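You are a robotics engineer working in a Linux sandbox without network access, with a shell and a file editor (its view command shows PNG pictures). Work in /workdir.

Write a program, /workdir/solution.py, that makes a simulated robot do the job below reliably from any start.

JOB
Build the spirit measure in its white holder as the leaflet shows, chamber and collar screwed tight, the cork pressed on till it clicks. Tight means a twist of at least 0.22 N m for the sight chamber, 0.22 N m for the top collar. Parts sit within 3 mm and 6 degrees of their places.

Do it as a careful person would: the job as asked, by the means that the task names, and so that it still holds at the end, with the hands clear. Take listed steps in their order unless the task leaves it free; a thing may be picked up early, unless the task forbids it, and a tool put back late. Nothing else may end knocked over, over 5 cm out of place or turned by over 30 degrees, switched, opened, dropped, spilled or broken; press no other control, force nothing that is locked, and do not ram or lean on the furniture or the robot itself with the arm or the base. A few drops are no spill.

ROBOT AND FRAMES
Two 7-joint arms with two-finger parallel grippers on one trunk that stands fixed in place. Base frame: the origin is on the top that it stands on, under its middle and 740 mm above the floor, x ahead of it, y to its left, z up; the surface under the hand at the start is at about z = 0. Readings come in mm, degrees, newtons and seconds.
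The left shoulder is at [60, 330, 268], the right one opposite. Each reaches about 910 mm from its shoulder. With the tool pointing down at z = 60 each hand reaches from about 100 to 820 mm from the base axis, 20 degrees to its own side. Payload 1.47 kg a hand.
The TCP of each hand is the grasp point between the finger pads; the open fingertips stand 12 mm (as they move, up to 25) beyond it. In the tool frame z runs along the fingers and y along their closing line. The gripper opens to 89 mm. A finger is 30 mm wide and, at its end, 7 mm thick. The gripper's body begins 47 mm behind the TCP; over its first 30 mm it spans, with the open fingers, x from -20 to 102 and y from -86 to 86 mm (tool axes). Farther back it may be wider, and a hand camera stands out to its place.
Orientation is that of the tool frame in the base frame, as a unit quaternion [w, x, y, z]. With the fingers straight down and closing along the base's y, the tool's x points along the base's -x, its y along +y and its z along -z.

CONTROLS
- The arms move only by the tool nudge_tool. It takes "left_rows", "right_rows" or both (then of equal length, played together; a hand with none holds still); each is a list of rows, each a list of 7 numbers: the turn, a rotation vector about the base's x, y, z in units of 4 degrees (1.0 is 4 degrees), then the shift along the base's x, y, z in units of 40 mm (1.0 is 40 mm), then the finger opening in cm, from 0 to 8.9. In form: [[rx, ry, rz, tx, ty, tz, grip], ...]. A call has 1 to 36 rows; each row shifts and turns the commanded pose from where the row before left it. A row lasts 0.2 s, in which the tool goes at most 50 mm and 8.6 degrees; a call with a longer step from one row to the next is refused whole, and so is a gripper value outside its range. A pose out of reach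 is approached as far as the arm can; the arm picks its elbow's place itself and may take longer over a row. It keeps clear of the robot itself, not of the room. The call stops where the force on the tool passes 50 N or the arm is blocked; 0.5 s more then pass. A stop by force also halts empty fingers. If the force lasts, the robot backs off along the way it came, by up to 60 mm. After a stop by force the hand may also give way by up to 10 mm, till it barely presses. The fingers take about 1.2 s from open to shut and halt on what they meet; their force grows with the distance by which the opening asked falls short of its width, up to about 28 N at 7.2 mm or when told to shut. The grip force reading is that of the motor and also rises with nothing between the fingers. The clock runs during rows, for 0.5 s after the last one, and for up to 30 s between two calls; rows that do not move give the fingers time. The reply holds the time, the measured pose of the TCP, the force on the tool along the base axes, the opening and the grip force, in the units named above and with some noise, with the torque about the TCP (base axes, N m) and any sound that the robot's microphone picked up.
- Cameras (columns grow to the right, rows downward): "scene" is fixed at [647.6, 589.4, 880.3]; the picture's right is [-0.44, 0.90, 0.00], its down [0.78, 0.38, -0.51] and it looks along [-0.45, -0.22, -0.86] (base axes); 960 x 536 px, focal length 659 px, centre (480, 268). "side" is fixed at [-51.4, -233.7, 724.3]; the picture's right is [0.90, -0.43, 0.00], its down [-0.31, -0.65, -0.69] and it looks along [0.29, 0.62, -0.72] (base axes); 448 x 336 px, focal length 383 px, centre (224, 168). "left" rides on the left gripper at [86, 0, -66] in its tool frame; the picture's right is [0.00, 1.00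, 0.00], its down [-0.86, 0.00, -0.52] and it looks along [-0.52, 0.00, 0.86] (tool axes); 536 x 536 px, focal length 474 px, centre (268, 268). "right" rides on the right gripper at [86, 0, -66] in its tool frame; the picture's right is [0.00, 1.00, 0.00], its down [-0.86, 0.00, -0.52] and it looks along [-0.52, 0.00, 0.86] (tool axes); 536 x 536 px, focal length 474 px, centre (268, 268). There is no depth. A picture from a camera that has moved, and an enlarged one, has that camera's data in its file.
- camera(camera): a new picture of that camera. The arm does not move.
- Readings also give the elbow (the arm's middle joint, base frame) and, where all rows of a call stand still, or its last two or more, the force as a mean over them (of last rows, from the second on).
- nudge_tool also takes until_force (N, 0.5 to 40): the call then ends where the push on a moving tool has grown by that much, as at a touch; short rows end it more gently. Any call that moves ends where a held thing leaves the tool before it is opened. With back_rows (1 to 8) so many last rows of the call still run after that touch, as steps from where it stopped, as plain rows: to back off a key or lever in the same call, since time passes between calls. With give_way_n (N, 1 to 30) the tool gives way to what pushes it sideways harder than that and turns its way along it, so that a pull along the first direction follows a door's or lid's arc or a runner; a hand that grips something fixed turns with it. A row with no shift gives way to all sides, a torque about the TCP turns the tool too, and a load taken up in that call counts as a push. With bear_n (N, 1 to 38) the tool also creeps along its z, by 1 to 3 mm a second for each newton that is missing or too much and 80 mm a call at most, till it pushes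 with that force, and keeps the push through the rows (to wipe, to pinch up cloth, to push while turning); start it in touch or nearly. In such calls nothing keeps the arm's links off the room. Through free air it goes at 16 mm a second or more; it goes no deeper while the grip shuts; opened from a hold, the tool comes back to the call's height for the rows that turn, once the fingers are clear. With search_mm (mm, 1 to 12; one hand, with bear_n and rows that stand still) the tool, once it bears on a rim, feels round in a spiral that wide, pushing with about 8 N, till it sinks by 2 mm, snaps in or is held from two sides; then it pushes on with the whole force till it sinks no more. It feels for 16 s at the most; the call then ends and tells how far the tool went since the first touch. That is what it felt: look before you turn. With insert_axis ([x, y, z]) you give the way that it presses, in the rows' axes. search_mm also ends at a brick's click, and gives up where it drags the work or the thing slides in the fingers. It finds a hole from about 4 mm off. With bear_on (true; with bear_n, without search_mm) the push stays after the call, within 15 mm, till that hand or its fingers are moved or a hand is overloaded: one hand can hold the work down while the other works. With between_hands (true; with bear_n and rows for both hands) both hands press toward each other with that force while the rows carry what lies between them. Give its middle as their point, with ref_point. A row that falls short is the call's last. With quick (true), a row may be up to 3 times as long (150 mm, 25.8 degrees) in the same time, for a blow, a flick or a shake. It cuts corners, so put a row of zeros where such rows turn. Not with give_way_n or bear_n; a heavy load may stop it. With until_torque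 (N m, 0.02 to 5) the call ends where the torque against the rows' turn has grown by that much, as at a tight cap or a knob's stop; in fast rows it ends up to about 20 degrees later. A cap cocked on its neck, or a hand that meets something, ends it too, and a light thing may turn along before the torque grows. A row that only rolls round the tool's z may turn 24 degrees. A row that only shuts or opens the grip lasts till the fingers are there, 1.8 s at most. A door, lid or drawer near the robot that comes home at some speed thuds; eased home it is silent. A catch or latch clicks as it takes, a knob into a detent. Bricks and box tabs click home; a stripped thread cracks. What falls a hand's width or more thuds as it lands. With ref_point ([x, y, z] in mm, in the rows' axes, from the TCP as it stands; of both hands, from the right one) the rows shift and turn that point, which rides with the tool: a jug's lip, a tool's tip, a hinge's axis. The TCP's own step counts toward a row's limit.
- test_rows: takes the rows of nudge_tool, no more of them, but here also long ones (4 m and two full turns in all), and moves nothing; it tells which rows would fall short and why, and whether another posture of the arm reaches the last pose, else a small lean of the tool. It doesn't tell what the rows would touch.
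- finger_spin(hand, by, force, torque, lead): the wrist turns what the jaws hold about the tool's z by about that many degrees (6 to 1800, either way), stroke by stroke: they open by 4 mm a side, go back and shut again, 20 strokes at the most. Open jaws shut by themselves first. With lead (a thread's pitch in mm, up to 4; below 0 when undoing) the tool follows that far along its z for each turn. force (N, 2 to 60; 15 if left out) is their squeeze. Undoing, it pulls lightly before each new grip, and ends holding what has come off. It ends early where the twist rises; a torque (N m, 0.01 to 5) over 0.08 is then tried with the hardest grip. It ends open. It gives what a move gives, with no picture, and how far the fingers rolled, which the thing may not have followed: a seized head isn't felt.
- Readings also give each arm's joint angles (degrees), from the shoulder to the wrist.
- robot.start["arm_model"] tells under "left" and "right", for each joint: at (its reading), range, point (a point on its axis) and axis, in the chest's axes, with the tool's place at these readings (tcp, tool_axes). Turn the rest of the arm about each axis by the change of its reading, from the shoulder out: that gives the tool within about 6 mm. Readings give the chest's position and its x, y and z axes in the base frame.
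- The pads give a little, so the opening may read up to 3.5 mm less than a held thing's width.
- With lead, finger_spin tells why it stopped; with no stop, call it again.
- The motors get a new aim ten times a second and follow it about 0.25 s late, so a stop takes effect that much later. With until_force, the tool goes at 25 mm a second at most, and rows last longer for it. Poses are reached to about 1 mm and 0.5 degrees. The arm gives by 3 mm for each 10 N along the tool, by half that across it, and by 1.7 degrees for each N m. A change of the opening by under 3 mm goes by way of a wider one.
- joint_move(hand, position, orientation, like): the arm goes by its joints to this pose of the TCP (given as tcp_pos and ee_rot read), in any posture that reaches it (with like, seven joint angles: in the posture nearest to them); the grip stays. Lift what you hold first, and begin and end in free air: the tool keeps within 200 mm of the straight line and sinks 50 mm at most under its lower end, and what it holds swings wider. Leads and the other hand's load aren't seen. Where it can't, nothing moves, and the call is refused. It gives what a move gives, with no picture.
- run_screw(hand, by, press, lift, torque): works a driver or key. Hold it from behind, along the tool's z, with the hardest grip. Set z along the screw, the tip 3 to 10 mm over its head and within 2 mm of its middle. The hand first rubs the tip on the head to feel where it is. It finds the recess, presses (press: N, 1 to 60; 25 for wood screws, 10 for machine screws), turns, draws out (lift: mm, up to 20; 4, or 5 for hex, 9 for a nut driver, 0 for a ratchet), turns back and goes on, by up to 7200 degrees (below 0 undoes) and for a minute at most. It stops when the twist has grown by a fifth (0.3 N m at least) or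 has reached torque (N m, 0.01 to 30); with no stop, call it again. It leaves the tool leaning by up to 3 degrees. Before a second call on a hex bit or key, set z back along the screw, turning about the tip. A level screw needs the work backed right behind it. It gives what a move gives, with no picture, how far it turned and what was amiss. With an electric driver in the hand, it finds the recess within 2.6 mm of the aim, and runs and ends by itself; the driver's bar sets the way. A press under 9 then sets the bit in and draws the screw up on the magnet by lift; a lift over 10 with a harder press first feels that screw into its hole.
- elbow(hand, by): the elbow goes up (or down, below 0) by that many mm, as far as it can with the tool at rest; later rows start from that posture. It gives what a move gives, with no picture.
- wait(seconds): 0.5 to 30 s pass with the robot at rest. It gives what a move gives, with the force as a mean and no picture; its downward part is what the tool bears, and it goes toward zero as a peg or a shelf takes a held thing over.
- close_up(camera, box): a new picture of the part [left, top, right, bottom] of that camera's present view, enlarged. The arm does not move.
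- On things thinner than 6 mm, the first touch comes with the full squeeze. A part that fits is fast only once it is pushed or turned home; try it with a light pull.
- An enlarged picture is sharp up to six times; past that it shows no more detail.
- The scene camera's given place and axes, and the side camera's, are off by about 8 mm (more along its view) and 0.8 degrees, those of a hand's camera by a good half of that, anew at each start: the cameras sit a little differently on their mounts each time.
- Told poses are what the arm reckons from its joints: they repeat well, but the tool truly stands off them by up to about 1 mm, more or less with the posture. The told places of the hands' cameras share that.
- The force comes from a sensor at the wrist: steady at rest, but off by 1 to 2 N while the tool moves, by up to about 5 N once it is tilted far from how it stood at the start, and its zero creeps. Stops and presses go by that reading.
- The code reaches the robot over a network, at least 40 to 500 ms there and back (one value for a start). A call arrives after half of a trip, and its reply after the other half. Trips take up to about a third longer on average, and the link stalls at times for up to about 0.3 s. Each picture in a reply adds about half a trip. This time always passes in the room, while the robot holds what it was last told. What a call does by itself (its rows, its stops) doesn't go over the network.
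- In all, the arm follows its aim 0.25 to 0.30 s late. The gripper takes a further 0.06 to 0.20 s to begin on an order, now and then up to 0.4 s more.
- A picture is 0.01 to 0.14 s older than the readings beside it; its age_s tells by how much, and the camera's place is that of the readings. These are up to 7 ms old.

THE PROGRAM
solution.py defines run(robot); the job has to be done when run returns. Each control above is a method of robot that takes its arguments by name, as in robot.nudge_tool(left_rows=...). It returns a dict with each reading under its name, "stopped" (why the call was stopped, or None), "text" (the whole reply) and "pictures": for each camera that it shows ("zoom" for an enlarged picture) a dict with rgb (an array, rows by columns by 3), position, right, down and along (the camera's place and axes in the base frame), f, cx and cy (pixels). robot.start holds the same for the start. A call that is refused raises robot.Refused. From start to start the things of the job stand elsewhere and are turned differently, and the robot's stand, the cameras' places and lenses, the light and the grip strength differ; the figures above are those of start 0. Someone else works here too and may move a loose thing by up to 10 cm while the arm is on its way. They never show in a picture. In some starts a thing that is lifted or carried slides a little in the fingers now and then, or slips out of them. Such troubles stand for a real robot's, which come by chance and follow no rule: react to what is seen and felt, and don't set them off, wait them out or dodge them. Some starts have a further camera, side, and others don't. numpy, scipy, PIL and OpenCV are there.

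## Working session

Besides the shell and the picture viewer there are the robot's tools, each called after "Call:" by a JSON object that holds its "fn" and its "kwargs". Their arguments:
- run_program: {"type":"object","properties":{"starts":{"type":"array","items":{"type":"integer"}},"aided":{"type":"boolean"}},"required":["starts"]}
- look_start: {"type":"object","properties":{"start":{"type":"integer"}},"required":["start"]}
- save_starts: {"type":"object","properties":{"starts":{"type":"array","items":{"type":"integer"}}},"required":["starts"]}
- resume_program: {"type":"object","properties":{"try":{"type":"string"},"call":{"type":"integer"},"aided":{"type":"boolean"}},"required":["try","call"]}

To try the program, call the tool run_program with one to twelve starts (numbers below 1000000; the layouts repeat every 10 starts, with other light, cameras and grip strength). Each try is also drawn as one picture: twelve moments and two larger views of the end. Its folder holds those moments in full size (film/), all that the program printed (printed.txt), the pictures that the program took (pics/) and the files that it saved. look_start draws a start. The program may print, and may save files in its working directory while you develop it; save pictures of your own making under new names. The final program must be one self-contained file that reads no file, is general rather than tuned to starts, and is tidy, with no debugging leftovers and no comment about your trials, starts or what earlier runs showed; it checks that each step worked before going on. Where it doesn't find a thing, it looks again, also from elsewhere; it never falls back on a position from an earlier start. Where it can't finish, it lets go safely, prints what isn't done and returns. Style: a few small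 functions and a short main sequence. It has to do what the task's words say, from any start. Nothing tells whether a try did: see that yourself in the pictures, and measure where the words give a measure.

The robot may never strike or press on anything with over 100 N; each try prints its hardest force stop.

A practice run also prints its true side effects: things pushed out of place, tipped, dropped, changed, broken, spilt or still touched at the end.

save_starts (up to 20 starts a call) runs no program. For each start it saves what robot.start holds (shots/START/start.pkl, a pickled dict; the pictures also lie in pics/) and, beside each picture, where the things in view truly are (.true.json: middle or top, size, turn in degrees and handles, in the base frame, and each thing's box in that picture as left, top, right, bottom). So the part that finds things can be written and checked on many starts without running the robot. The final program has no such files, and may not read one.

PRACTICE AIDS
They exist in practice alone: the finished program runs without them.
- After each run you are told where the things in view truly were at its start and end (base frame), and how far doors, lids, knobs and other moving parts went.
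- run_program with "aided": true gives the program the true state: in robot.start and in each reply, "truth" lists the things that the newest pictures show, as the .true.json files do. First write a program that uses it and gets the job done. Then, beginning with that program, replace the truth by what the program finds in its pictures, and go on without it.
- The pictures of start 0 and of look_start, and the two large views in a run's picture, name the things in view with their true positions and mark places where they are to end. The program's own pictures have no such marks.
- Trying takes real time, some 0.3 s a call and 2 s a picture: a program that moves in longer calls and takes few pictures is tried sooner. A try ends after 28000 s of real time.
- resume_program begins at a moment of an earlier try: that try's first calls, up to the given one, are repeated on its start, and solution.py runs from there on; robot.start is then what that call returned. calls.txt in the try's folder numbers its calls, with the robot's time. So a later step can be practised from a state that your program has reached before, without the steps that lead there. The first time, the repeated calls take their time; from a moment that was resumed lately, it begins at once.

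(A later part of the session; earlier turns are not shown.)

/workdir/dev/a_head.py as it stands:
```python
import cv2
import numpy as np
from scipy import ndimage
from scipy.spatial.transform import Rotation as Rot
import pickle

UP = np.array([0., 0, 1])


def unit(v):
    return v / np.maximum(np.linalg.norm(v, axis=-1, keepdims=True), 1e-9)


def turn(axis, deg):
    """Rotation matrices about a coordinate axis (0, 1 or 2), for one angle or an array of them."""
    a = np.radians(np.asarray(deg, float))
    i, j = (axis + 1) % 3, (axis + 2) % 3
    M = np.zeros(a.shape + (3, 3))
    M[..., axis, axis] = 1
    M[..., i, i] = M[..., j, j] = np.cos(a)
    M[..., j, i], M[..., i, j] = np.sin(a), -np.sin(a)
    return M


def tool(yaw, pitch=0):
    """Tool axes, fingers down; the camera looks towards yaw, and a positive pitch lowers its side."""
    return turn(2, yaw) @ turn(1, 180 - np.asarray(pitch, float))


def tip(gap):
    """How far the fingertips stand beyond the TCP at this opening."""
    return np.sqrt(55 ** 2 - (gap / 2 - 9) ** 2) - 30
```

```bash
cd /workdir && cat src/a_head.py src/b_shapes.py src/d_room.py src/e_hand.py
```

```text
"""Builds the spirit measure in its holder with the left arm and its hand camera. Lengths in mm, angles in degrees."""
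from contextlib import suppress
from dataclasses import dataclass, field, replace
from itertools import product

import cv2
import numpy as np
from scipy import ndimage
from scipy.spatial import cKDTree
from scipy.spatial.transform import Rotation as Rot

UP = np.array([0., 0, 1])
PLATE, STUB = 6, 18  # how high a thing rests on the holder's plate or the mat, and a seal on the drying board
MAST = 85  # the radius of the robot's mast at its foot
TIGHT = .3  # N m
SURE, LIKELY = .5, .37  # shares of a thing's edges that a picture has to show
norm = np.linalg.norm


class Trouble(Exception):
    """A step did not go as it should."""


class NoWay(Trouble):
    """The arm cannot get to a pose."""


def unit(v):
    return v / np.maximum(norm(v, axis=-1, keepdims=True), 1e-9)


def turn(axis, deg):
    """Rotation matrices about a coordinate axis (0, 1 or 2), for one angle or an array of them."""
    a = np.radians(np.asarray(deg, float))
    i, j = (axis + 1) % 3, (axis + 2) % 3
    M = np.zeros(a.shape + (3, 3))
    M[..., axis, axis] = 1
    M[..., i, i] = M[..., j, j] = np.cos(a)
    M[..., j, i], M[..., i, j] = np.sin(a), -np.sin(a)
    return M


def spin(vector):
    return Rot.from_rotvec(vector, degrees=True).as_matrix()


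def heading(v):
    return np.degrees(np.arctan2(v[1], v[0]))


def lean(R):
    """The angle between a frame's z and the vertical."""
    return np.degrees(np.arccos(np.clip(R[..., 2, 2], -1, 1)))


def grid(*axes):
    return np.stack(np.meshgrid(*axes, indexing='ij'), -1).reshape(-1, len(axes)).astype(float)


def short(have, want):
    """A cost that grows from 0 to 1 as a margin shrinks from what is wanted to nothing."""
    return np.maximum(0, 1 - have / want) ** 2


# ---------------------------------------------------------------- the things of the job

class Shape:
    """A solid made of an outline of (radius, height) turned about z, and of boxes between two corners.

    Bands are painted circles, and rolls are turns about z in which it looks much the same.
    """

    def __init__(self, outline=(), boxes=(), bands=(), clear=False, rolls=(0,)):
        self.outline, self.boxes = np.reshape(outline, (-1, 2)), np.sort(np.reshape(boxes, (-1, 2, 3)), 1)
        self.circles, self.clear, self.rolls = np.vstack([self.outline, np.reshape(bands, (-1, 2))]), clear, rolls
        self.section = np.zeros((300, 100), np.uint8)
        if len(outline):
            cv2.fillPoly(self.section, [np.round((self.outline + [0, 2]) * 4).astype(np.int32)], 1)
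            self.section = cv2.erode(self.section, np.ones((3, 3)))
        self.rims = Shape.edges(self, np.array([300., 0, 0]), 2)[0]
        P = grid(*(np.arange(a + .6, b, 2.1) for a, b in zip(self.rims.min(0), self.rims.max(0))))
        self.cloud = np.random.default_rng(0).permutation(P[Shape.inside(self, P)])
        self.middle, self.height = self.cloud.mean(0) * UP, self.rims[:, 2].max()
        self.size = 2 * norm(self.rims - self.middle, axis=1).max()

    def inside(self, P):
        r, z = np.minimum(np.hypot(P[..., 0], P[..., 1]) * 4 + .5, 99), np.clip(P[..., 2] * 4 + 8.5, 0, 299)
        hit = self.section[z.astype(int), r.astype(int)] > 0
        for low, high in self.boxes:
            hit |= np.all((P > low + .2) & (P < high - .2), -1)
        return hit

    def edges(self, eye, pace):
        """Points on the rims, creases and side contours as seen from eye, and the edges' directions there."""
        P, T, lines = [], [], []
        for r, z in self.circles[self.circles[:, 0] > 0]:
            ring = turn(2, np.linspace(0, 360, int(6.3 * r / pace) + 3, endpoint=False))
            P.append(r * ring[..., 0] + z * UP)
            T.append(ring[..., 1])
        for (r, z), (r2, z2) in zip(self.outline[:-1], self.outline[1:]):
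            if z2 - z > 2.5 and r > 0:
                aside = np.degrees(np.arccos(np.clip((r + (r2 - r) / (z2 - z) * (eye[2] - z)) / norm(eye[:2]), -1, 1)))
                lines += [(r * u + z * UP, r2 * u + z2 * UP) for u in turn(2, heading(eye) + aside * np.array([1, -1]))[..., 0]]
        for box, axis, i, j in product(self.boxes, range(3), (0, 1), (0, 1)):
            lines += [[box[np.roll([k, i, j], axis), [0, 1, 2]] for k in (0, 1)]] * (2 if len(self.outline) else 1)
        for a, b in lines:
            n = int(norm(b - a) / pace) + 1
            P.append(a + (np.arange(n)[:, None] + .5) / n * (b - a))
            T.append(np.tile(unit(b - a), (n, 1)))
        return np.vstack(P), np.vstack(T)


class Coil(Shape):
    """A spring of round wire with flat end turns."""

    def __init__(self, radius, wire, turns, height):
        self.radius, self.wire = radius, wire
        self.turns, self.rise = (0, .6, turns - .6, turns), (wire, wire, height - wire, height - wire)
        super().__init__([(radius - wire, 0), (radius + wire, 0), (radius + wire, height), (radius - wire, height)], rolls=range(0, 360, 60))

    def inside(self, P):
        t = np.arctan2(P[..., 1:2], P[..., :1]) / (2 * np.pi) + np.arange(self.turns[-1] + 1)
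        above = np.abs(P[..., 2:] - np.interp(t, self.turns, self.rise, -9, -9)).min(-1)
        return np.hypot(norm(P[..., :2], axis=-1) - self.radius, above) < self.wire - .1

    def edges(self, eye, pace):
        """The wire's contours, set closer on the end turns, which alone tell one turn from the next."""
        step, last = pace / (6.3 * self.radius), self.turns[-1] - 1
        t = np.r_[0:1:step / 2, 1:last:step * 1.5, last:last + 1:step / 2]
        P = self.radius * turn(2, 360 * t)[..., 0] + np.interp(t, self.turns, self.rise)[:, None] * UP
        T = unit(np.gradient(P, axis=0))
        side = self.wire * unit(np.cross(T, eye - P))
        return np.vstack([P + side, P - side]), np.vstack([T, T])


@dataclass
class Hold:
    """A way to grip a part: across this width, between two heights on it, and so far aside of its axis.

    A leaning tool has the part near its fingers' lower edge or, to reach farther, near their upper edge (-1).
    """

    width: float
    low: float
    high: float
    squeeze: float = 8
    aside: float = 0
    edge: int = 1

    @property
    def opening(self):
        return self.width + (5.5 if self.aside else 15)


@dataclass(eq=False)
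class Thing:
    """A shape with its foot at p and the axes R, and what the job needs to know of it."""

    name: str
    shape: Shape
    tint: tuple = ()  # mean lightness, redness and greenness against the table's, and the spread of the lightness
    rests: tuple = ()  # the tilts and rolls in which it can lie, besides upright
    holds: tuple = (Hold(0, 0, 0),)
    seat: float = 0  # the height of its foot when built in
    base: 'Thing' = None  # what it goes onto or into
    fixing: str = ''
    p: np.ndarray = None
    R: np.ndarray = field(default_factory=lambda: np.eye(3))
    squash: np.ndarray = field(default_factory=lambda: np.ones(3))

    def __post_init__(self):
        self.hold, self.loose = self.holds[0], self.fixing in ('thread', 'click')

    def world(self, P):
        return P * self.squash @ self.R.T + self.p

    def local(self, P):
        return (P - self.p) @ self.R / self.squash

    @property
    def middle(self):
        return self.world(self.shape.middle)

    @property
    def floor(self):
        return self.world(self.shape.rims)[:, 2].min()

    @property
    def top(self):
        return self.world(self.shape.rims)[:, 2].max()


def washer(outer, inner, height, bevel):
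    return Shape([(inner + bevel, 0), (outer - .4, 0), (outer, .4), (outer, height - .4), (outer - .4, height),
                  (inner + bevel, height), (inner, height - bevel), (inner, bevel)])


def make_holder():
    half = [[(5.1, 13, 6), (29.8, 33.8, 18.9)], [(-29.8, 13, 6), (-5.1, 33.8, 18.9)],
            [(13.1, 5.1, 6), (29.8, 13, 18.9)], [(-11.5, 49.5, 0), (11.5, 71.7, 3.2)]]
    whole = [[(-39.5, -49.5, 0), (39.5, 49.5, 6)], [(-29.8, -13, 6), (-13.1, 13, 18.9)]]
    return Thing('holder', Shape(boxes=np.vstack([whole, half, np.multiply(half, [1, -1, 1])]), rolls=(0, 180)), (.15, .13, 0, .15))


def make_parts(holder):
    """The parts in the leaflet's order."""
    shape = Shape([(0, 0), (11, 0), (12, 1), (12, 14), (10.8, 14), (10.8, 27), (19, 30), (19, 40), (14.4, 40), (14.4, 58.4),
                   (12.8, 60), (9.8, 60), (8.6, 58.8), (8.6, 45), (0, 45)],
                  [[(-3.2, -38.8, 0), (3.2, 38.8, 7.2)], [(0, -3.2, 0), (31.8, 3.2, 7.2)]], rolls=(0, 90, 180, 270))
    body = Thing('valve body', shape, (-.2, .09, -.02, .28), [(76, 180), (103, 40), (103, -40)], [Hold(28.8, 40, 60)], 6, holder)
    spring = Thing('spring', Coil(6.5, 1, 6.85, 26), (-.41, .07, -.01, .27), [(90, 0)], [Hold(15, 15, 26, 4)], 52, body)
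    shape = Shape([(0, 0), (3, 0), (4, 1.2), (4, 20), (9, 20), (9, 31.2), (2.9, 33), (2.9, 48.5), (1.8, 50), (0, 50)])
    plunger = Thing('plunger', shape, (-.02, .16, 0, .15), [(90, 0)], [Hold(18, 20, 31, 4)], 58, spring)
    shape = Shape([(15.1, 0), (19.1, 0), (19.1, 50), (14.4, 50), (14.4, 66.4), (12.8, 68), (10.5, 68), (10.5, 46), (15.1, 46)],
                  bands=[(19.2, 2), (19.2, 3.6), (19.2, 45), (19.2, 46.6)], clear=True)
    chamber = Thing('sight chamber', shape, (-.19, .07, .01, .15), [(90, 0), (180, 0)], [Hold(38.2, 28, 50)], 52, body, 'thread')
    shape, holds = washer(19.6, 15.05, 6, .8), [Hold(39.2, -7.3, 6, 1.4), Hold(4.5, -1, 6, 4.5, 17.3)]
    lower_seal = Thing('lower seal', shape, (-.56, 1, -.31, .14), [(20, 0)], holds, 46, body, 'rubber')
    upper_seal = Thing('upper seal', shape, lower_seal.tint, lower_seal.rests, holds, 102, chamber, 'rubber')
    shape = Shape([(15.5, 0), (20, 0), (20, 19), (19, 20), (7, 20), (7, 52), (5.5, 54), (0, 54), (0, 16), (15.5, 16)])
    collar = Thing('top collar', shape, (-.82, .1, -.01, .2), [(90, 0), (112, 0)], [Hold(40, 1.5, 19)], 108, chamber, 'thread')
    ring = Thing('size ring', washer(22, 7.6, 11, 1), (-.28, -.6, .03, .18), [(20, 0)], [Hold(44, 0, 11, 6)], 128, collar)
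    shape = Shape([(7.5, 0), (13, 0), (10.85, 26), (7.5, 26)])
    cork = Thing('cork', shape, (-.47, .44, .02, .31), [(95, 0), (180, 0)], [Hold(25.3, 1.5, 26)], 139.4, collar, 'click')
    return [body, spring, plunger, lower_seal, chamber, upper_seal, collar, ring, cork]

CELLS = grid(np.arange(-200, 760, 2), np.arange(-400, 1000, 2), [0]).reshape(480, 700, 3)


def cell(P):
    """Where the places P lie in a chart of the table."""
    return tuple(np.clip(np.round((P[..., k] - CELLS[0, 0, k]) / 2), 0, CELLS.shape[k] - 1).astype(int) for k in (0, 1))


def distance_to(chart):
    return 2 * ndimage.distance_transform_edt(~chart) if chart.any() else np.full(chart.shape, 999.)


def footprint(thing, margin):
    chart = np.zeros(CELLS.shape[:2], bool)
    chart[cell(thing.world(thing.shape.cloud))] = True
    return ndimage.binary_fill_holes(distance_to(chart) <= margin)


class Room:
    """What the arms must keep clear of: the known things, the robot's mast, and whatever is not seen to be flat.

    The unknown is taken to rise like a steep hill from its edge, up to the leaflet's height.
    """

    def __init__(self, things):
        self.things, self.bare = things, np.zeros(CELLS.shape[:2], bool)
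        self.chart(self.bare)

    def known(self, *but):
        return [thing for thing in self.things if thing not in but and thing.p is not None]

    def chart(self, flat):
        for thing in self.known():
            flat = flat | footprint(thing, 10 + 3 * np.clip(thing.floor, 0, 8))
        self.inland = distance_to(flat) - distance_to(~flat)

    def gap(self, P, *but):
        """About how far the points P are from anything but the table and the things named."""
        z = P[..., 2]
        gap = np.maximum((z - 1.4 * self.inland[cell(P)]) / 1.72, z - 275)
        gap = np.minimum(gap, np.maximum(norm(P[..., :2], axis=-1) - np.where(z < 130, MAST, 35), z - 900))
        clouds = [thing.world(thing.shape.cloud) for thing in self.known(*but)]
        if clouds:
            tree = cKDTree(np.vstack(clouds), balanced_tree=False)
            gap = np.minimum(gap, tree.query(P, eps=.1, distance_upper_bound=110)[0] - 1.5)
        return gap



class Hand:
    """One arm's moves. While the hand holds a part, that part's pose follows the tool."""

    def __init__(self, robot, side, room):
        self.robot, self.side, self.room, self.arm = robot, side, room, Arm(robot.start, side)
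        self.held, self.grip, self.heard, self.whim = None, 89., '', 0
        self.note(robot.start)
        self.aim = self.p, self.R

    def stands(self, p, R):
        if self.held:
            self.held.p, self.held.R = p + R @ self.R.T @ (self.held.p - self.p), R @ self.R.T @ self.held.R
        self.p, self.R = p, R

    def note(self, reply):
        def reading(name):
            return np.array(reply[f'{self.side}_{name}'], float)
        self.stands(reading('tcp_pos'), Rot.from_quat(np.roll(reading('ee_rot'), -1)).as_matrix())
        self.q, self.gap = reading('joint angles'), float(reading('finger_gap'))
        self.heard += str(reply.get('heard') or '')
        return reply

    def call(self, control, **args):
        try:
            return self.note(getattr(self.robot, control)(**args))
        except self.robot.Refused as why:
            raise NoWay(f'the arm would not go: {why}')

    def rows(self, p, R, pace):
        shift, roll = p - self.aim[0], Rot.from_matrix(R @ self.aim[1].T).as_rotvec(degrees=True)
        n = int(np.clip(np.ceil(max(norm(shift) / pace, norm(roll) / 6)), 1, 36))
        return {self.side + '_rows': [[*(roll / n / 4).tolist(), *(shift / n / 40).tolist(), self.grip / 10]] * n}

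    def glide(self, p, R=None, pace=25., **options):
        """Moves in a straight line by pace mm a row; tells whether it got there without a stop."""
        R = self.aim[1] if R is None else R
        reply = self.call('nudge_tool', **self.rows(p, R, pace), **options)
        arrived = not reply['stopped'] and norm(self.p - p) < 4
        self.aim = (p, R) if arrived else (self.p, self.R)
        return arrived

    def verdict(self, p, R):
        """What the robot says of a straight move to this pose."""
        return self.robot.test_rows(**self.rows(p, R, 25))['text']

    def jaws(self, opening):
        if opening != self.grip:
            self.grip = float(np.clip(opening, 0, 89))
            self.glide(self.aim[0])

    def spare(self, q):
        """The least distance from the room of the forearm, the gripper and what it holds, for each posture."""
        _, elbow, wrist, p, R = self.arm.frames(q)
        S = gripper(self.gap)
        if self.held:
            rims = self.held.shape.rims
            S = np.vstack([S, np.pad((self.held.world(rims[::len(rims) // 60 + 1]) - self.p) @ self.R, ((0, 0), (0, 1)))])
        links = np.stack([wrist, (2 * wrist + elbow) / 3, (wrist + 2 * elbow) / 3, elbow], 1)
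        P = np.concatenate([p[:, None] + S[:, :3] @ R.transpose(0, 2, 1), links], 1)
        gaps = np.minimum(self.room.gap(P, self.held), P[..., 2] - 65) - np.r_[S[:, 3], 70, 55, 60, 70]
        return np.minimum(gaps.min(1), self.arm.own_gap(q) + 25)

    def raised(self, q, by):
        p, R = self.arm.frames(q)[3:]
        high = self.arm.postures(p + by * retreat(R), R)
        high = high[np.abs(high - q).max(1) < 60]
        return high[np.argmin(self.arm.strain(high) + np.abs(high - q).sum(1) / 30)] if by and len(high) else q

    def route(self, goal):
        """Postures to pass on the way to goal: no higher than the room demands, and over the open middle if need be."""
        middle = np.r_[np.clip((self.q[0] + goal[0]) / 2, -50, 25), -15, 0, 110, 0, 85, (self.q[6] + goal[6]) / 2]
        for detour, (a, b) in product(([], [middle]), sorted(product((0, 40, 90, 150, 230), repeat=2), key=sum)):
            stops = [self.raised(self.q, a), *detour, self.raised(goal, b)]
            if all(self.spare(np.linspace(*leg, 40)).min() > 14 for leg in zip(stops, stops[1:])):
                return stops[not a:] + [goal] * (b > 0)
        raise NoWay('no clear way for the arm')

    def travel(self, goal, p, R):
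        """Goes by the joints to the tool pose p, R in the posture goal."""
        for stop in self.route(goal):
            legs = int(np.max(np.abs(stop - self.q) / [50, 40, 50, 40, 50, 50, 120])) + 1
            for q in np.linspace(self.q, stop, legs + 1)[1:]:
                pose = (p, R) if np.allclose(q, goal) else self.arm.frames(q)[3:]
                reply = self.call('joint_move', hand=self.side, position=pose[0].tolist(), like=q.tolist(),
                                  orientation=np.roll(Rot.from_matrix(pose[1]).as_quat(), 1).tolist())
                self.aim = (self.p, self.R) if reply['stopped'] else pose
                if reply['stopped']:
                    raise Trouble(f"the arm was stopped: {reply['stopped']}")

    def clearance(self, poses, *but):
        """The gripper's least distance from the room in each tool pose; only the fingertips may come near the table."""
        S = gripper(self.gap)
        P = np.array([p + S[:, :3] @ R.T for p, R in poses])
        return (np.minimum(self.room.gap(P, *but), P[..., 2] + 10 * (S[:, 3] < 8)) - S[:, 3]).min(1)

    def rank(self, poses, costs, rise, target):
        """Sorts tool poses, to be entered from rise mm away, by cost, room and ease; gives (index, posture to enter from)."""
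        way_in = [(p + k * rise * retreat(R), R) for p, R in poses for k in (0, .12, .3, .6, 1)]
        room, ranked = self.clearance(way_in, target).reshape(-1, 5).min(1), []
        for i in np.flatnonzero((room > 1) & np.isfinite(costs)):
            p, R = poses[i]
            low, high = self.arm.postures(p, R), self.arm.postures(p + rise * retreat(R), R)
            low, high = (q[self.arm.own_gap(q) > 0] for q in (low, high))
            if len(low) and len(high):
                cost = (self.arm.strain(low) + np.abs(high[:, None] - low).sum(2) / 80).min(1)
                cost += self.arm.strain(high) + np.abs(high - self.q).sum(1) / 400 + costs[i] + 8 * short(room[i], 14)
                ranked.append((cost.min(), i, high[cost.argmin()]))
        return [entry[1:] for entry in sorted(ranked, key=lambda entry: entry[0])]

    def go(self, poses, costs=0, rise=0., target=None):
        """Travels to rise mm above the best of these tool poses that the arm can enter; gives its index.

        The hand's whim varies the choice, so that a step that has failed is not repeated just as it was.
        """
        costs, near = costs + np.random.default_rng(self.whim).random(len(poses)) * min(self.whim, 3), False
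        for i, q in self.rank(poses, costs, rise, target)[:25]:
            p, R = poses[i]
            if near and 'no clear posture' in self.verdict(p, R):
                continue
            try:
                self.travel(q, p + rise * retreat(R), R)
            except NoWay:
                continue
            near = True
            if not rise or 'short' not in self.verdict(p + 6 * R[:, 2], R):
                return i
        raise NoWay('the arm cannot get there')
```

```bash
cd /workdir && cat src/c_arm.py && cat an/d0.py && cat src/x_dev.py
```

```text
# ---------------------------------------------------------------- the arm

def tool(yaw, pitch=0):
    """Tool axes, fingers down; the camera looks towards yaw, and a positive pitch lowers its side."""
    return turn(2, yaw) @ turn(1, 180 - np.asarray(pitch, float))


def tip(gap):
    """How far the fingertips stand beyond the TCP at this opening."""
    return np.sqrt(55 ** 2 - (gap / 2 - 9) ** 2) - 30


def retreat(R):
    """The way out of a grasp: up, and back along a leaning tool."""
    return unit(UP - R[:, 2])


def gripper(gap):
    """Spheres (x, y, z, radius) in the tool frame that cover the gripper at this opening."""
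    y, z = gap / 2, tip(gap)
    half = [(x, y + 3.5, z - d, 3.5) for x in (-11.5, -4, 4, 11.5) for d in (3.5, 11, 20, 34)]
    half += [(0, y + 6, z - 15, 7.5), (0, y + 6, z - 28, 7.5), (0, y + 11, z - 46, 13), (0, 42 + .39 * gap, -46 - .25 * gap, 13),
             (0, 24, -75, 30), (0, 15, -110, 37), (-42, 6, -90, 17), (-42, 6, -112, 17)]
    middle = [(87, 0, -80, 20), (55, 0, -105, 12), (0, 0, -150, 45), (0, 0, -200, 45), (0, 0, -247, 48)]
    return np.vstack([half, np.multiply(half, [1, -1, 1, 1]), middle])


class Arm:
    """Kinematics of one arm, from the model that the robot gives."""

    def __init__(self, start, side):
        model = start['arm_model'][side]
        self.range = np.array(model['range'])
        R, t, points, axes = np.eye(3), np.array(start['chest position'], float), [], []
        for p, a, at in zip(np.array(model['point']), unit(np.array(model['axis'])), model['at']):
            points.append(R @ p + t)
            axes.append(R @ a)
            R, t = R @ spin(-a * at), t + R @ (p - spin(-a * at) @ p)
        self.shoulder, self.upper, self.fore = points[1], points[3] - points[1], points[5] - points[3]
        self.hand, self.axes = R @ model['tcp'] + t - points[5], np.round(R @ np.array(model['tool_axes']).T)
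        self.sign = np.round(np.sum(axes, axis=1))

    def frames(self, q):
        """Shoulder axis, elbow, wrist, TCP and tool axes for joint angles q."""
        Rs = [np.eye(3)]
        for i in range(7):
            Rs.append(Rs[-1] @ turn(2 - i % 2, q[..., i] * self.sign[i]))
        elbow = self.shoulder + Rs[3] @ self.upper
        wrist = elbow + Rs[4] @ self.fore
        return Rs[1][..., 1], elbow, wrist, wrist + Rs[6] @ self.hand, Rs[7] @ self.axes

    def postures(self, p, R):
        """Joint angles that give this tool pose with the elbow up and the wrist unflipped, for each step of the last joint."""
        def slant(v):
            return np.degrees(np.arctan2(v[..., 0], v[..., 2]))
        q7, found = np.arange(-171., 172, 2), []
        R6 = R @ self.axes.T @ turn(2, -q7)
        d = p - R6 @ self.hand - self.shoulder
        a, b, span, d = norm(self.upper), norm(self.fore), norm(d, axis=1), unit(d)
        with np.errstate(invalid='ignore', divide='ignore'):
            q4 = np.degrees(np.arccos((span ** 2 - a * a - b * b) / (2 * a * b))) + slant(self.upper) - slant(self.fore)
            bend = q4 - slant(self.upper + turn(1, q4) @ self.fore)
            along = np.sum(d * R6[..., 1], 1, keepdims=True)
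            across = unit(R6[..., 1] - along * d)
            c = -along / np.tan(np.radians(bend))[:, None] / np.sqrt(1 - along ** 2)
            for side, k in product((1, -1), (1, -1)):
                e = c * across + side * np.sqrt(1 - c * c) * np.cross(d, across)
                R4 = np.stack([e, np.cross(d, e), d], -1) @ turn(1, bend)
                S, W = R4 @ turn(1, -q4), R4.transpose(0, 2, 1) @ R6
                q123 = np.degrees([np.arctan2(k * S[:, 1, 2], k * S[:, 0, 2]), k * np.arccos(S[:, 2, 2]),
                                   np.arctan2(k * S[:, 2, 1], -k * S[:, 2, 0])])
                q56 = np.degrees([np.arctan2(-W[:, 0, 1], W[:, 1, 1]), np.arctan2(-W[:, 2, 0], W[:, 2, 2])])
                found.append(np.vstack([q123, q4, q56, q7]).T * self.sign)
            q = np.vstack(found)
            return q[np.all((q > self.range[:, 0]) & (q < self.range[:, 1]), 1) & np.all(np.abs(q[:, [1, 2, 4]]) < [72, 60, 85], 1)]

    def own_gap(self, q):
        """Room to spare between the hand and the arm's own column and shoulder."""
        side, _, wrist, p, R = self.frames(q)
        spots = np.array([[0, 0, 0], [0, 55, -60], [0, -55, -60], [86, 0, -66], [0, 0, -110], [0, 0, -170], [0, 0, -247]])
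        P = np.concatenate([p[:, None] + spots @ R.transpose(0, 2, 1), wrist[:, None]], 1) - self.shoulder
        column = norm(P * [1, 1, 0] + np.maximum(P, 0) * UP, axis=2)
        bulge = norm(P + 80 * side[:, None], axis=2) + 10
        return (np.minimum(column, bulge) - [84, 80, 80, 90, 120, 120, 125, 140]).min(1)

    def strain(self, q):
        """How awkward postures are: near a joint's end or the arm's own body, or with the elbow low or far aside."""
        room = np.minimum(q - self.range[:, 0], self.range[:, 1] - q)
        return (4 * short(room, np.array([25, 25, 25, 15, 20, 20, 25])).sum(1) + 4 * short(self.own_gap(q), 30)
                + short(self.frames(q)[1][:, 2] - 420, 100) + (q[:, [2, 4]] ** 2).sum(1) / 70 ** 2)

    def effort(self, p, R):
        """The strain of the easiest posture for a tool pose."""
        return self.strain(self.postures(p, R)).min(initial=30)


# ---------------------------------------------------------------- the room

exec(open('/workdir/an/s0.py').read())
import os,re,json,resource
def mkview(d,mount=None):
    v=View.__new__(View); v.rgb,v.f,v.centre,v.axes,v.at=d['rgb'],d['f'],d['centre'],d['axes'],d['at']; v.mount=d['mount'].copy() if mount is None else mount
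    v.fingers=[Thing('f',Shape(boxes=b),R=R,p=p) for b,R,p in d['fing']]
    v.shades=cv2.GaussianBlur(np.log(v.rgb.astype(np.float32)+25),(0,0),1.1); v.slopes=[cv2.Sobel(v.shades,-1,*o,scale=1/8) for o in((1,0),(0,1))]
    return v
def num(f): return int(re.findall(r'_(\d+)\.pkl',f)[0])
def surveys(run):
    return sorted(glob.glob(f'/workdir/runs/{run}/survey_*.pkl'),key=num)
def state_after(run,n):
    fs=[f for f in sorted(glob.glob(f'/workdir/runs/{run}/state_*.pkl'),key=num) if num(f)>=n]
    return pickle.load(open(fs[0],'rb')) if fs else None
def things_of(st):
    holder=make_holder(); parts=make_parts(holder)
    for t,(p,R) in zip([holder,*parts],st['things']): t.p,t.R=p,R
    return holder,parts,[p for p in parts if p.name in st['built']]
def tool_axes(j): return Rot.from_matrix(np.transpose([j['right'],j['down'],j['along']])@CAMERA_AXES.T).as_matrix()
def pic(run,name,mount,gap=89):
    j=json.load(open(f'/workdir/runs/{run}/pics/{name}.json')); j['rgb']=cv2.imread(f'/workdir/runs/{run}/pics/{name}.png')[...,::-1].copy()
    h=FH(gap); R=tool_axes(j); h.stands(j['position']-R@CAMERA_AT,R)
    return View(j,h,mount)
def draw(view,things,others=(),tag=''):
    im=(255*(view.rgb/255.)**.75).astype(np.uint8).copy()
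    P,N=view.outline(things,others,1.2)
    for q in view.project(P): cv2.circle(im,tuple(np.round(q*16).astype(int)),12,(0,255,0),-1,cv2.LINE_AA,4)
    im=im[::-1,::-1,::-1].copy(); cv2.putText(im,tag,(3,28),0,.5,(0,255,255),1); return im
BASE=np.array([60.,330,268])
class FakeRobot:
    def __init__(s): s.start=pickle.load(open('/workdir/shots/0/start.pkl','rb'))
def scene(run,call):
    st=pickle.load(open(f'/workdir/runs/{run}/state_{call}.pkl','rb')); holder,parts,built=things_of(st); room=Room([holder,*parts])
    room.inland=np.float64(st['inland']); room.bare=st['bare']; hand=Hand(FakeRobot(),'left',room); eye=Eye(hand); eye.mount[:]=st['mount']
    return eye,holder,parts,built


# ---- development only
import pickle, time, sys, traceback
np.set_printoptions(precision=1,suppress=True,linewidth=250)
_f=open('log.txt','w'); _T0=time.time(); DEV=dict(all={},n=0,calls=0,truth=[],t=0,fits=[],depth=0,eye=None)
def log(*a): print(*a,file=_f,flush=True)
NAMES={'valve body':'valve body','spring':'valve spring','plunger':'plunger','lower seal':'chamber seal','upper seal':'chamber seal','sight chamber':'sight chamber','top collar':'top collar','size ring':'size ring','cork':'bottle cork'}
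class Spy:
    def __init__(s,r): s._r=r; s.start=r.start; s.Refused=r.Refused
    def __getattr__(s,k):
        def f(**a):
            DEV['calls']+=1
            try: r=getattr(s._r,k)(**a)
            except s._r.Refused as e: log('    REFUSED',k,np.round(a.get('like',0)),e); raise
            if r.get('truth') and r.get('pictures'):
                DEV['truth']=r['truth']
                for x in r['truth']: DEV['all'][x['name'],tuple(np.round(np.array(x['centre'])/15)) if 'seal' in x['name'] and 'centre' in x else 0]=x
            if k=='test_rows' and 'short' in r['text']: log('    test_rows',r['text'][:200])
            if 'left_tcp_pos' in r and k!='test_rows':
                DEV['t']=r['t']; h=a.get('hand') or ('right' if 'right_rows' in a else 'left'); R=Rot.from_quat(np.roll(r[h+'_ee_rot'],-1)).as_matrix()
                log(f"    #{DEV['calls']} {r['t']:.0f}s {k[:5]} {a.get('until_force','')} p={np.array(r[h+'_tcp_pos'])} lean={180-lean(R):.0f} yaw={heading(-R[:,0]):.0f} gap={r[h+'_finger_gap']} g={r[h+'_gripper_force']} F={np.array(r[h+'_contact_force'])}",('q=%s'%np.round(r[h+'_joint angles']).astype(int)+(' OFF %s'%np.round(a['like']) if np.abs(np.subtract(a['like'],r[h+'_joint angles'])).max()>20 else '') if k=='joint_move' else ''),(r['stopped'] or '')[:90],r.get('heard') or '',r.get('fingers rolled') or '')
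            return r
        return f
def draw(view,things,others,tag):
    im=(255*(view.rgb/255.)**.75).astype(np.uint8).copy()
    try: P,N=view.outline(things,others,1.2)
    except Exception: P=np.zeros((0,3))
    for q in view.project(P): cv2.circle(im,tuple(np.round(q*16).astype(int)),12,(0,255,0),-1,cv2.LINE_AA,4)
    im=im[::-1,::-1,::-1].copy(); cv2.putText(im,tag,(3,28),0,.5,(0,255,255),1)
    DEV['n']+=1; cv2.imwrite(f"v{DEV['n']:03d}.jpg",im,[1,80])
def tell(tag,m,things,views,others,p0):
    t=things[0]; tr=[x for x in DEV['truth'] if x['name']==NAMES.get(t.name)]; s=''
    if tr:
        c=t.world((t.shape.rims.max(0)+t.shape.rims.min(0))/2); x=min(tr,key=lambda x:norm(c-x['centre'])); s=f"ERR={c-x['centre']} tilt={x['tilt']}"
    log(f"  FIT {tag} {t.name} v{DEV['n']+1} m={m:.2f} p={t.p} d={t.p-p0} lean={lean(t.R):.1f} yaw={heading(t.R[:,0]):.0f}",s)
    for v in views[:4]: draw(v,things,others,f'{tag} {t.name} {m:.2f}')
_fit=fit
def fit(things,views,spread,others=(),*a,**k):
    p0=things[0].p.copy(); m=_fit(things,views,spread,others,*a,**k); who=sys._getframe(1).f_code.co_name
    if who=='best_fit': DEV['fits'].append(round(m,2))
    elif who!='check_grip' or spread[0]<1: tell(who,m,things,views,others,p0)
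    return m
_best=best_fit
def best_fit(thing,poses,views,others,*a,**k):
    DEV['fits']=[]; m=_best(thing,poses,views,others,*a,**k); tell(sys._getframe(1).f_code.co_name+str(DEV['fits']).replace(' ',''),m,[thing],views,others,poses[0][0])
    if thing.name=='holder': log('  MOUNT',np.round(views[0].mount*100)); pickle.dump([dict(rgb=v.rgb,f=v.f,centre=v.centre,axes=v.axes,at=v.at,mount=v.mount,fing=[(f.shape.boxes,f.R,f.p) for f in v.fingers]) for v in views]+[(thing.p,thing.R),DEV['truth']],open('cal.pkl','wb'))
    return m
_red=View.redness
def redness(s,t,o): r=_red(s,t,o); log(f'  RED {r:.2f}'); return r
View.redness=redness
_search=Survey.search
def search(s,thing):
    r=_search(s,thing); log('  SEARCH',thing.name,[(round(float(p[1]),2),*p[0][:2].astype(int).tolist(),int(lean(p[2][0][1]))) for p in r[:4]]); return r
Survey.search=search
def traced(name):
    f=globals()[name]
    def g(*a,**k):
        part=next((x.name for x in a if isinstance(x,Thing)),'')
        log(f"{name.upper()} {part} call {DEV['calls']} t={DEV['t']:.0f} real={time.time()-_T0:.0f}")
        if name=='locate': DEV['all']={}
        if name in('add','locate'):
            e=a[0]; pickle.dump(dict(things=[(t.p,t.R) for t in e.hand.room.things],inland=np.float16(e.hand.room.inland),bare=e.hand.room.bare,grip=e.hand.grip,aim=e.hand.aim,mount=e.mount,built=[t.name for t in (a[2] if name=='add' else a[3])],loose=[t.loose for t in e.hand.room.things],whim=e.hand.whim,start={k:v for k,v in e.hand.robot.start.items() if k in('arm_model','pictures','chest position')}),open(f"state_{DEV['calls']}.pkl",'wb'))
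        try: r=f(*a,**k)
        except Trouble as e: log(f'  TROUBLE in {name}: {e}'); raise
        if name=='locate': room=a[0].hand.room; cv2.imwrite(f"chart_{DEV['calls']}.png",np.clip(128-room.inland*4,0,255).astype(np.uint8)[::-1,::-1])
        return r
    globals()[name]=g
for _n in 'locate add take pick set_down put_on press screw let_go review'.split(): traced(_n)
_ov=overviews
def overviews(eye,offset):
    T={}; views=_ov(eye,offset)
    pickle.dump(dict(views=[vdict(v) for v,_ in views],truth=list(DEV['all'].values()),holder=(eye.hand.room.things[0].p,eye.hand.room.things[0].R)),open(f"survey_{DEV['calls']}.pkl",'wb')); return views
def vdict(v): return dict(rgb=v.rgb,f=v.f,centre=v.centre,axes=v.axes,at=v.at,mount=v.mount.copy(),fing=[(f.shape.boxes,f.R,f.p) for f in v.fingers])
_cg=check_grip
def check_grip(eye,part,view=None):
    p,R=part.p,part.R; _cg(eye,part,view); a=np.degrees(np.arccos(min(1,R[:,2]@part.R[:,2]))); d=(part.middle-p-R@part.shape.middle)@eye.hand.R
    if norm(d)>2 or a>4: log('  SLID',part.name,d,round(a,1))
_vw=Eye.view
def _view(s,pic):
    p=s.hand.p; v=_vw(s,pic); d=(s.hand.p-p)@s.hand.R
    if norm(d)>.8: log('  JUMP',d)
    return v
Eye.view=_view
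_lw=lower
def lower(hand,z,force=4):
    part=hand.held; a=part.p-mouth_of(part); _lw(hand,z,force)
    if norm(a[:2])<9: log('  LOWER',part.name,a[:2],(part.p-mouth_of(part))[:2],round(part.p[2]-part.seat,1))
_run=run
def run(robot):
    try: _run(Spy(robot))
    except Exception: log(traceback.format_exc()); raise
    import resource; log(f"END t={DEV['t']:.0f} real={time.time()-_T0:.0f} calls={DEV['calls']} mem={resource.getrusage(0).ru_maxrss//1000}"); print(f"t={DEV['t']:.0f} real={time.time()-_T0:.0f} calls={DEV['calls']}")
```

```bash
cd /workdir && cat src/f_eye.py src/h_look.py
```

```text
# ---------------------------------------------------------------- the hand camera

CAMERA_AT, CAMERA_AXES = np.array([86.3, 0, -66.3]), turn(1, -31.06) @ turn(2, 90)  # in the tool frame
TINTS = np.array([[1 / 3, 1 / 3, 1 / 3], [1, 0, -1], [-.5, 1, -.5]], np.float32).T  # lightness, redness, greenness


def sample(image, U):
    """Reads an image at the pixels U (rows by columns by 2)."""
    return cv2.remap(image, U.astype(np.float32), None, cv2.INTER_LINEAR, borderMode=cv2.BORDER_REPLICATE)


def unhidden(P, eye, solids):
    """Which points can be seen from eye past these solids."""
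    rays = P[:, None] + unit(eye - P)[:, None] * np.r_[.5:8:.5, 8:100:1.5][:, None]
    seen = np.ones(len(P), bool)
    for solid in solids:
        near = seen & (norm(np.cross(solid.middle - P, unit(eye - P)), axis=1) < solid.shape.size / 2)
        if not solid.shape.clear:
            seen[near] = ~solid.shape.inside(solid.local(rays[near])).any(1)
    return seen


class View:
    """A picture of the hand camera. Its mount is that camera's shift and turn from the told place."""

    def __init__(self, picture, hand, mount):
        self.rgb, self.f, self.centre = picture['rgb'], picture['f'], np.array([picture['cx'], picture['cy']]) - .5
        self.at, self.axes, self.mount = hand.p + hand.R @ CAMERA_AT, hand.R @ CAMERA_AXES, mount
        y, z = hand.gap / 2, tip(hand.gap)
        finger = [[(-15, y, z - 39), (15, y + 7.5, z)], [(-9, y + 3, z - 62), (9, y + 16, z - 12)]]
        self.fingers = [Thing('finger', Shape(boxes=np.multiply(finger, [1, k, 1])), R=hand.R, p=hand.p) for k in (1, -1)]
        self.shades = cv2.GaussianBlur(np.log(self.rgb.astype(np.float32) + 25), (0, 0), 1.1)
        self.slopes = [cv2.Sobel(self.shades, -1, *order, scale=1 / 8) for order in ((1, 0), (0, 1))]

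    @property
    def eye(self):
        return self.at + self.axes @ self.mount[:3]

    def project(self, P, change=np.zeros(6)):
        v = ((P - self.at) @ self.axes - self.mount[:3] - change[:3]) @ spin(self.mount[3:] + change[3:])
        return v[..., :2] / np.maximum(v[..., 2:], 1) * self.f + self.centre

    def shows(self, U):
        return np.all((U > 2) & (U < np.array(self.rgb.shape[1::-1]) - 3), -1)

    def outline(self, things, others, pace):
        """The edge points of things that should show here, and the edges' normals in the picture."""
        edges = [thing.shape.edges(thing.local(self.eye), pace) for thing in things]
        P = np.vstack([thing.world(points) for thing, (points, _) in zip(things, edges)])
        T = np.vstack([tangents @ thing.R.T for thing, (_, tangents) in zip(things, edges)])
        U = self.project(P)
        along = self.project(P + T) - U
        keep = self.shows(U) & (norm(along, axis=1) > .3 * np.median(norm(along, axis=1)))
        keep[keep] = unhidden(P[keep], self.eye, [*things, *others, *self.fingers])
        return P[keep], unit(along[keep])[:, ::-1] * [1, -1]

    def redness(self, thing, others):
        """How much redder than blue the picture is where a thing should show."""
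        P = thing.world(thing.shape.cloud)
        P = P[unhidden(P, self.eye, [*others, *self.fingers])]
        return np.mean(sample(self.shades, self.project(P)[None]) @ TINTS[:, 1]) if len(P) else 0

    def crossings(self, U, N, reach):
        """Offsets and strengths of the clearest picture edges met along the normals N within reach pixels of U."""
        steps = np.arange(-reach, reach + .1, .5)
        gx, gy = (sample(slope, U[:, None] + steps[:, None] * N[:, None]) for slope in self.slopes)
        nx, ny = N.T[..., None, None]
        e = np.maximum(((gx * nx + gy * ny) ** 2 - 2 * (gy * nx - gx * ny) ** 2).sum(2), 0) + 1e-9
        peaks = (e == ndimage.maximum_filter1d(e, 5)) * e / (e + .012 ** 2) * np.sqrt(e / ndimage.maximum_filter1d(e, 17))
        best = np.argsort(-peaks, 1)[:, :7]
        return steps[best], np.take_along_axis(peaks, best, 1)


def settle(J, offsets, strengths, spread, now, tries):
    """The change of parameters that lays most model points on picture edges, and how well each point then lies."""
    prior = 1 / np.maximum(spread, 1e-4) ** 2
    steps = np.random.default_rng(0).normal(size=(tries, len(spread))) * spread * (np.arange(tries) > 0)[:, None]
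    for blur in np.geomspace(max(np.abs(offsets).max() / 6, 2.5), 1.3, 14):
        pull = strengths * np.exp(-.5 * ((offsets - (steps @ J.T)[..., None]) / blur) ** 2)
        weight = 1 / (pull.sum(2) + .15) / 9
        H = (J.T * (pull.sum(2) * weight)[:, None]) @ J + np.diag(prior)
        steps = np.linalg.solve(H, (((pull * offsets).sum(2) * weight) @ J - prior * now)[..., None])[..., 0]
    lie = pull.max(2)
    best = np.argmax(lie.mean(1) - .004 * ((steps + now) ** 2 * prior).sum(1))
    return steps[best], lie[best]


def fit(things, views, spread, others=(), axes=np.eye(3), loose=np.zeros(6)):
    """Shifts and turns things as one till their edges lie on those in the views; gives the share that was matched.

    spread says how far they may be off along and about the given axes, loose the same of the camera's mount.
    Of several views each may also drift a little, as the arm stands off its told pose.
    """
    def moved(P, x):
        return (P - pivot) @ spin(axes @ x[3:6]).T + pivot + axes @ x[:3]
    spread = np.r_[spread, loose, np.full(2 * len(views), .35 * (len(views) > 1))]
    total, lie = np.zeros(len(spread)), [0]
    for reach, tries in ((50, 40), (14, 1), (6, 1)):
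        pivot, rows = things[0].world((things[0].hold.low + things[0].hold.high) / 2 * UP), []
        for view, which in zip(views, np.eye(len(views))):
            P, N = view.outline(things, others, max(.7, max(thing.shape.size for thing in things) / 60))
            if len(P) > 20:
                U, drift = view.project(P), np.kron(which, N) * view.f / norm(pivot - view.eye)
                J = np.c_[np.transpose([np.sum((view.project(moved(P, x), x[6:]) - U) * N, 1) * 100 for x in np.eye(12) / 100]), drift]
                U = U + N * (drift @ total[12:, None])
                rows.append((J, *view.crossings(U, N, min(reach, 6 + int(2.5 * norm(J * spread, axis=1).max())))))
        if not rows:
            return 0.
        x, lie = settle(*map(np.vstack, zip(*rows)), spread, total, tries)
        total += x
        views[0].mount += x[6:12]
        for thing in things:
            thing.p, thing.R = moved(thing.p, x), spin(axes @ x[3:6]) @ thing.R
    return float(np.mean(lie))


class Eye:
    """Takes the hand camera's pictures."""

    def __init__(self, hand):
        self.hand, self.mount, self.seen, self.offsets = hand, np.zeros(6), {}, np.zeros((0, 7))
        self.lens = hand.robot.start['pictures'][hand.side]

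    def view(self, picture):
        """Takes in a picture, and the tool's pose from its place: that is off the TCP by constants in base and tool axes."""
        R = Rot.from_matrix(np.transpose([picture['right'], picture['down'], picture['along']]) @ CAMERA_AXES.T).as_matrix()
        self.offsets = np.vstack([self.offsets, np.c_[np.eye(3), R, picture['position'] - self.hand.p]])
        constants = np.linalg.lstsq(self.offsets[:, :6], self.offsets[:, 6], rcond=None)[0]
        self.hand.stands(picture['position'] - self.offsets[-3:, :6] @ constants, R)
        return View(picture, self.hand, self.mount)

    def wide(self):
        return self.view(self.hand.robot.camera(camera=self.hand.side)['pictures'][self.hand.side])

    def close(self, P, size):
        """A picture enlarged on what lies within size mm around P."""
        v = (P - self.hand.p - self.hand.R @ CAMERA_AT) @ self.hand.R @ CAMERA_AXES - self.mount[:3]
        half = np.clip(self.lens['f'] * size / 2 / v[2], 45, self.lens['cx'])
        middle = np.clip(self.lens['cx'] + self.lens['f'] * v[:2] / v[2], half, 2 * self.lens['cx'] - half)
        reply = self.hand.robot.close_up(camera=self.hand.side, box=np.r_[middle - half, middle + half].astype(int).tolist())
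        return self.view(reply['pictures']['zoom'])

    def blocked(self, thing, poses):
        """A cost for each tool pose that grows as the camera's line to a thing comes near something else."""
        lines = thing.middle + np.linspace(.25, 1, 16)[:, None, None] * np.reshape([p + R @ CAMERA_AT - thing.middle for p, R in poses], (-1, 3))
        return 6 * short(np.maximum(self.hand.room.gap(lines, thing).min(0), 0), 15)

    def facing(self, P, R, distance):
        """The tool pose with axes R that has P straight ahead of the camera."""
        return P - R @ (CAMERA_AT + distance * CAMERA_AXES[:, 2]), R

def overviews(eye, offset):
    """Wide views from stations on two arcs about the arm's base, each with what was last seen from there."""
    pairs = []
    for radius, bearing in STATIONS:
        spot = eye.hand.arm.shoulder * [1, 1, 0] + turn(2, bearing + offset)[:, 0] * (radius + 3 * offset)
        poses, earlier = eye.seen.get((bearing, offset)) or ([eye.facing(spot, tool(yaw, -28), 480) for yaw in range(0, 360, 30)], None)
        with suppress(NoWay):
            pose, view = poses[eye.hand.go(poses)], eye.wide()
            eye.seen[bearing, offset] = [pose], view.shades
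            pairs.append((view, view.shades if earlier is None else earlier))
    if len(pairs) < 3:
        raise Trouble('the table cannot be looked over')
    return pairs


def look_round(eye, thing, distances, size=0):
    """Close views of a thing, each from another side, and from farther off where there is no room."""
    views, ways = [], grid(range(0, 360, 30), (0, -20, 20), (0, 70, 160))
    costs = np.abs(ways[:, 1]) / 12 + ways[:, 2] / 14
    for distance in distances:
        poses = [eye.facing(thing.middle, tool(yaw, pitch), distance + farther) for yaw, pitch, farther in ways]
        chosen = eye.hand.go(poses, costs + eye.blocked(thing, poses))
        views.append(eye.close(thing.middle, max(size, thing.shape.size + 22)))
        costs = costs + 40 * short(np.abs((ways[:, 0] - ways[chosen, 0] + 180) % 360 - 180), 100)
    return views


def best_fit(thing, poses, views, others, spread, **options):
    """Fits a thing from each pose and look-alike roll, and leaves it where most edges speak for it; gives the match."""
    for share in (1, .5):
        tried = []
        for (p, R), roll in product(poses, thing.shape.rolls):
            thing.p, thing.R = p, R @ turn(2, roll)
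            match = fit([thing], views, np.multiply(spread, share), others, thing.R, **options)
            shown = sum(len(view.outline([thing], others, 1)[0]) for view in views)
            tried.append((max(match - LIKELY, 0) * shown * (thing.floor > -8) + match, match, thing.p, thing.R))
        _, match, thing.p, thing.R = max(tried, key=lambda entry: entry[0])
        poses = [(thing.p, thing.R)]
    return match


def freedom(part, shift, rise, tilt):
    """A spread for fitting a part along its own axes."""
    return [shift, shift, rise, tilt, tilt, 30 if isinstance(part.shape, Coil) else 4 * (len(part.shape.boxes) > 0)]


def upright(part):
    """The least turn that stands a part upright."""
    return Rot.align_vectors([UP], [part.R[:, 2]])[0].as_matrix()


def rest(part):
    """Takes a part that is nearly upright, or nearly on the table, the holder's plate or a stub, to be so."""
    if lean(part.R) < 3:
        part.R = upright(part) @ part.R
    levels = np.array([0, PLATE, STUB]) - part.floor
    part.p = part.p + UP * levels[np.abs(levels) < 2.5].sum()


def inspect(eye, part, poses, others):
    """Looks at a part from two sides, where it is thought to be in one of these poses; gives the match."""
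    part.p, part.R = poses[0]
    match = best_fit(part, poses, look_round(eye, part, (300, 300)), others, freedom(part, 3, 3, 5))
    rest(part)
    return match


def find_holder(eye, holder, survey):
    """Finds the holder, and on it how the camera truly sits on the hand."""
    for _, _, poses in survey.search(holder)[:3]:
        holder.p, holder.R = poses[0]
        views = look_round(eye, holder, (210, 260, 210, 260)) + [overview.view for overview in survey.views]
        if best_fit(holder, poses, views, [], [3, 3, 0, 0, 0, 3], loose=[3, 3, 7, .4, .4, .4]) > LIKELY:
            return survey.chart()
        eye.mount[:], holder.p = 0, None
    raise Trouble('the holder was not found')


def find_part(eye, part, survey, trusted):
    """Finds a part where it last was or where the survey suggests, unless it is trusted and the survey shows it unmoved."""
    places, found = [poses for _, _, poses in survey.search(part)[:6]], [(SURE - .04, None, part.R)]
    if part.p is not None:
        if trusted and any(norm(p - part.p) < 4 and R[:, 2] @ part.R[:, 2] > .9 for poses in places[:2] for p, R in poses):
            return
        places.insert(0, [(part.p, part.R)])
    for poses in places:
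        with suppress(NoWay):
            found.append((inspect(eye, part, poses, survey.known), part.p, part.R))
        if found[-1][0] > SURE:
            break
    _, part.p, part.R = max(found, key=lambda entry: entry[0])
```

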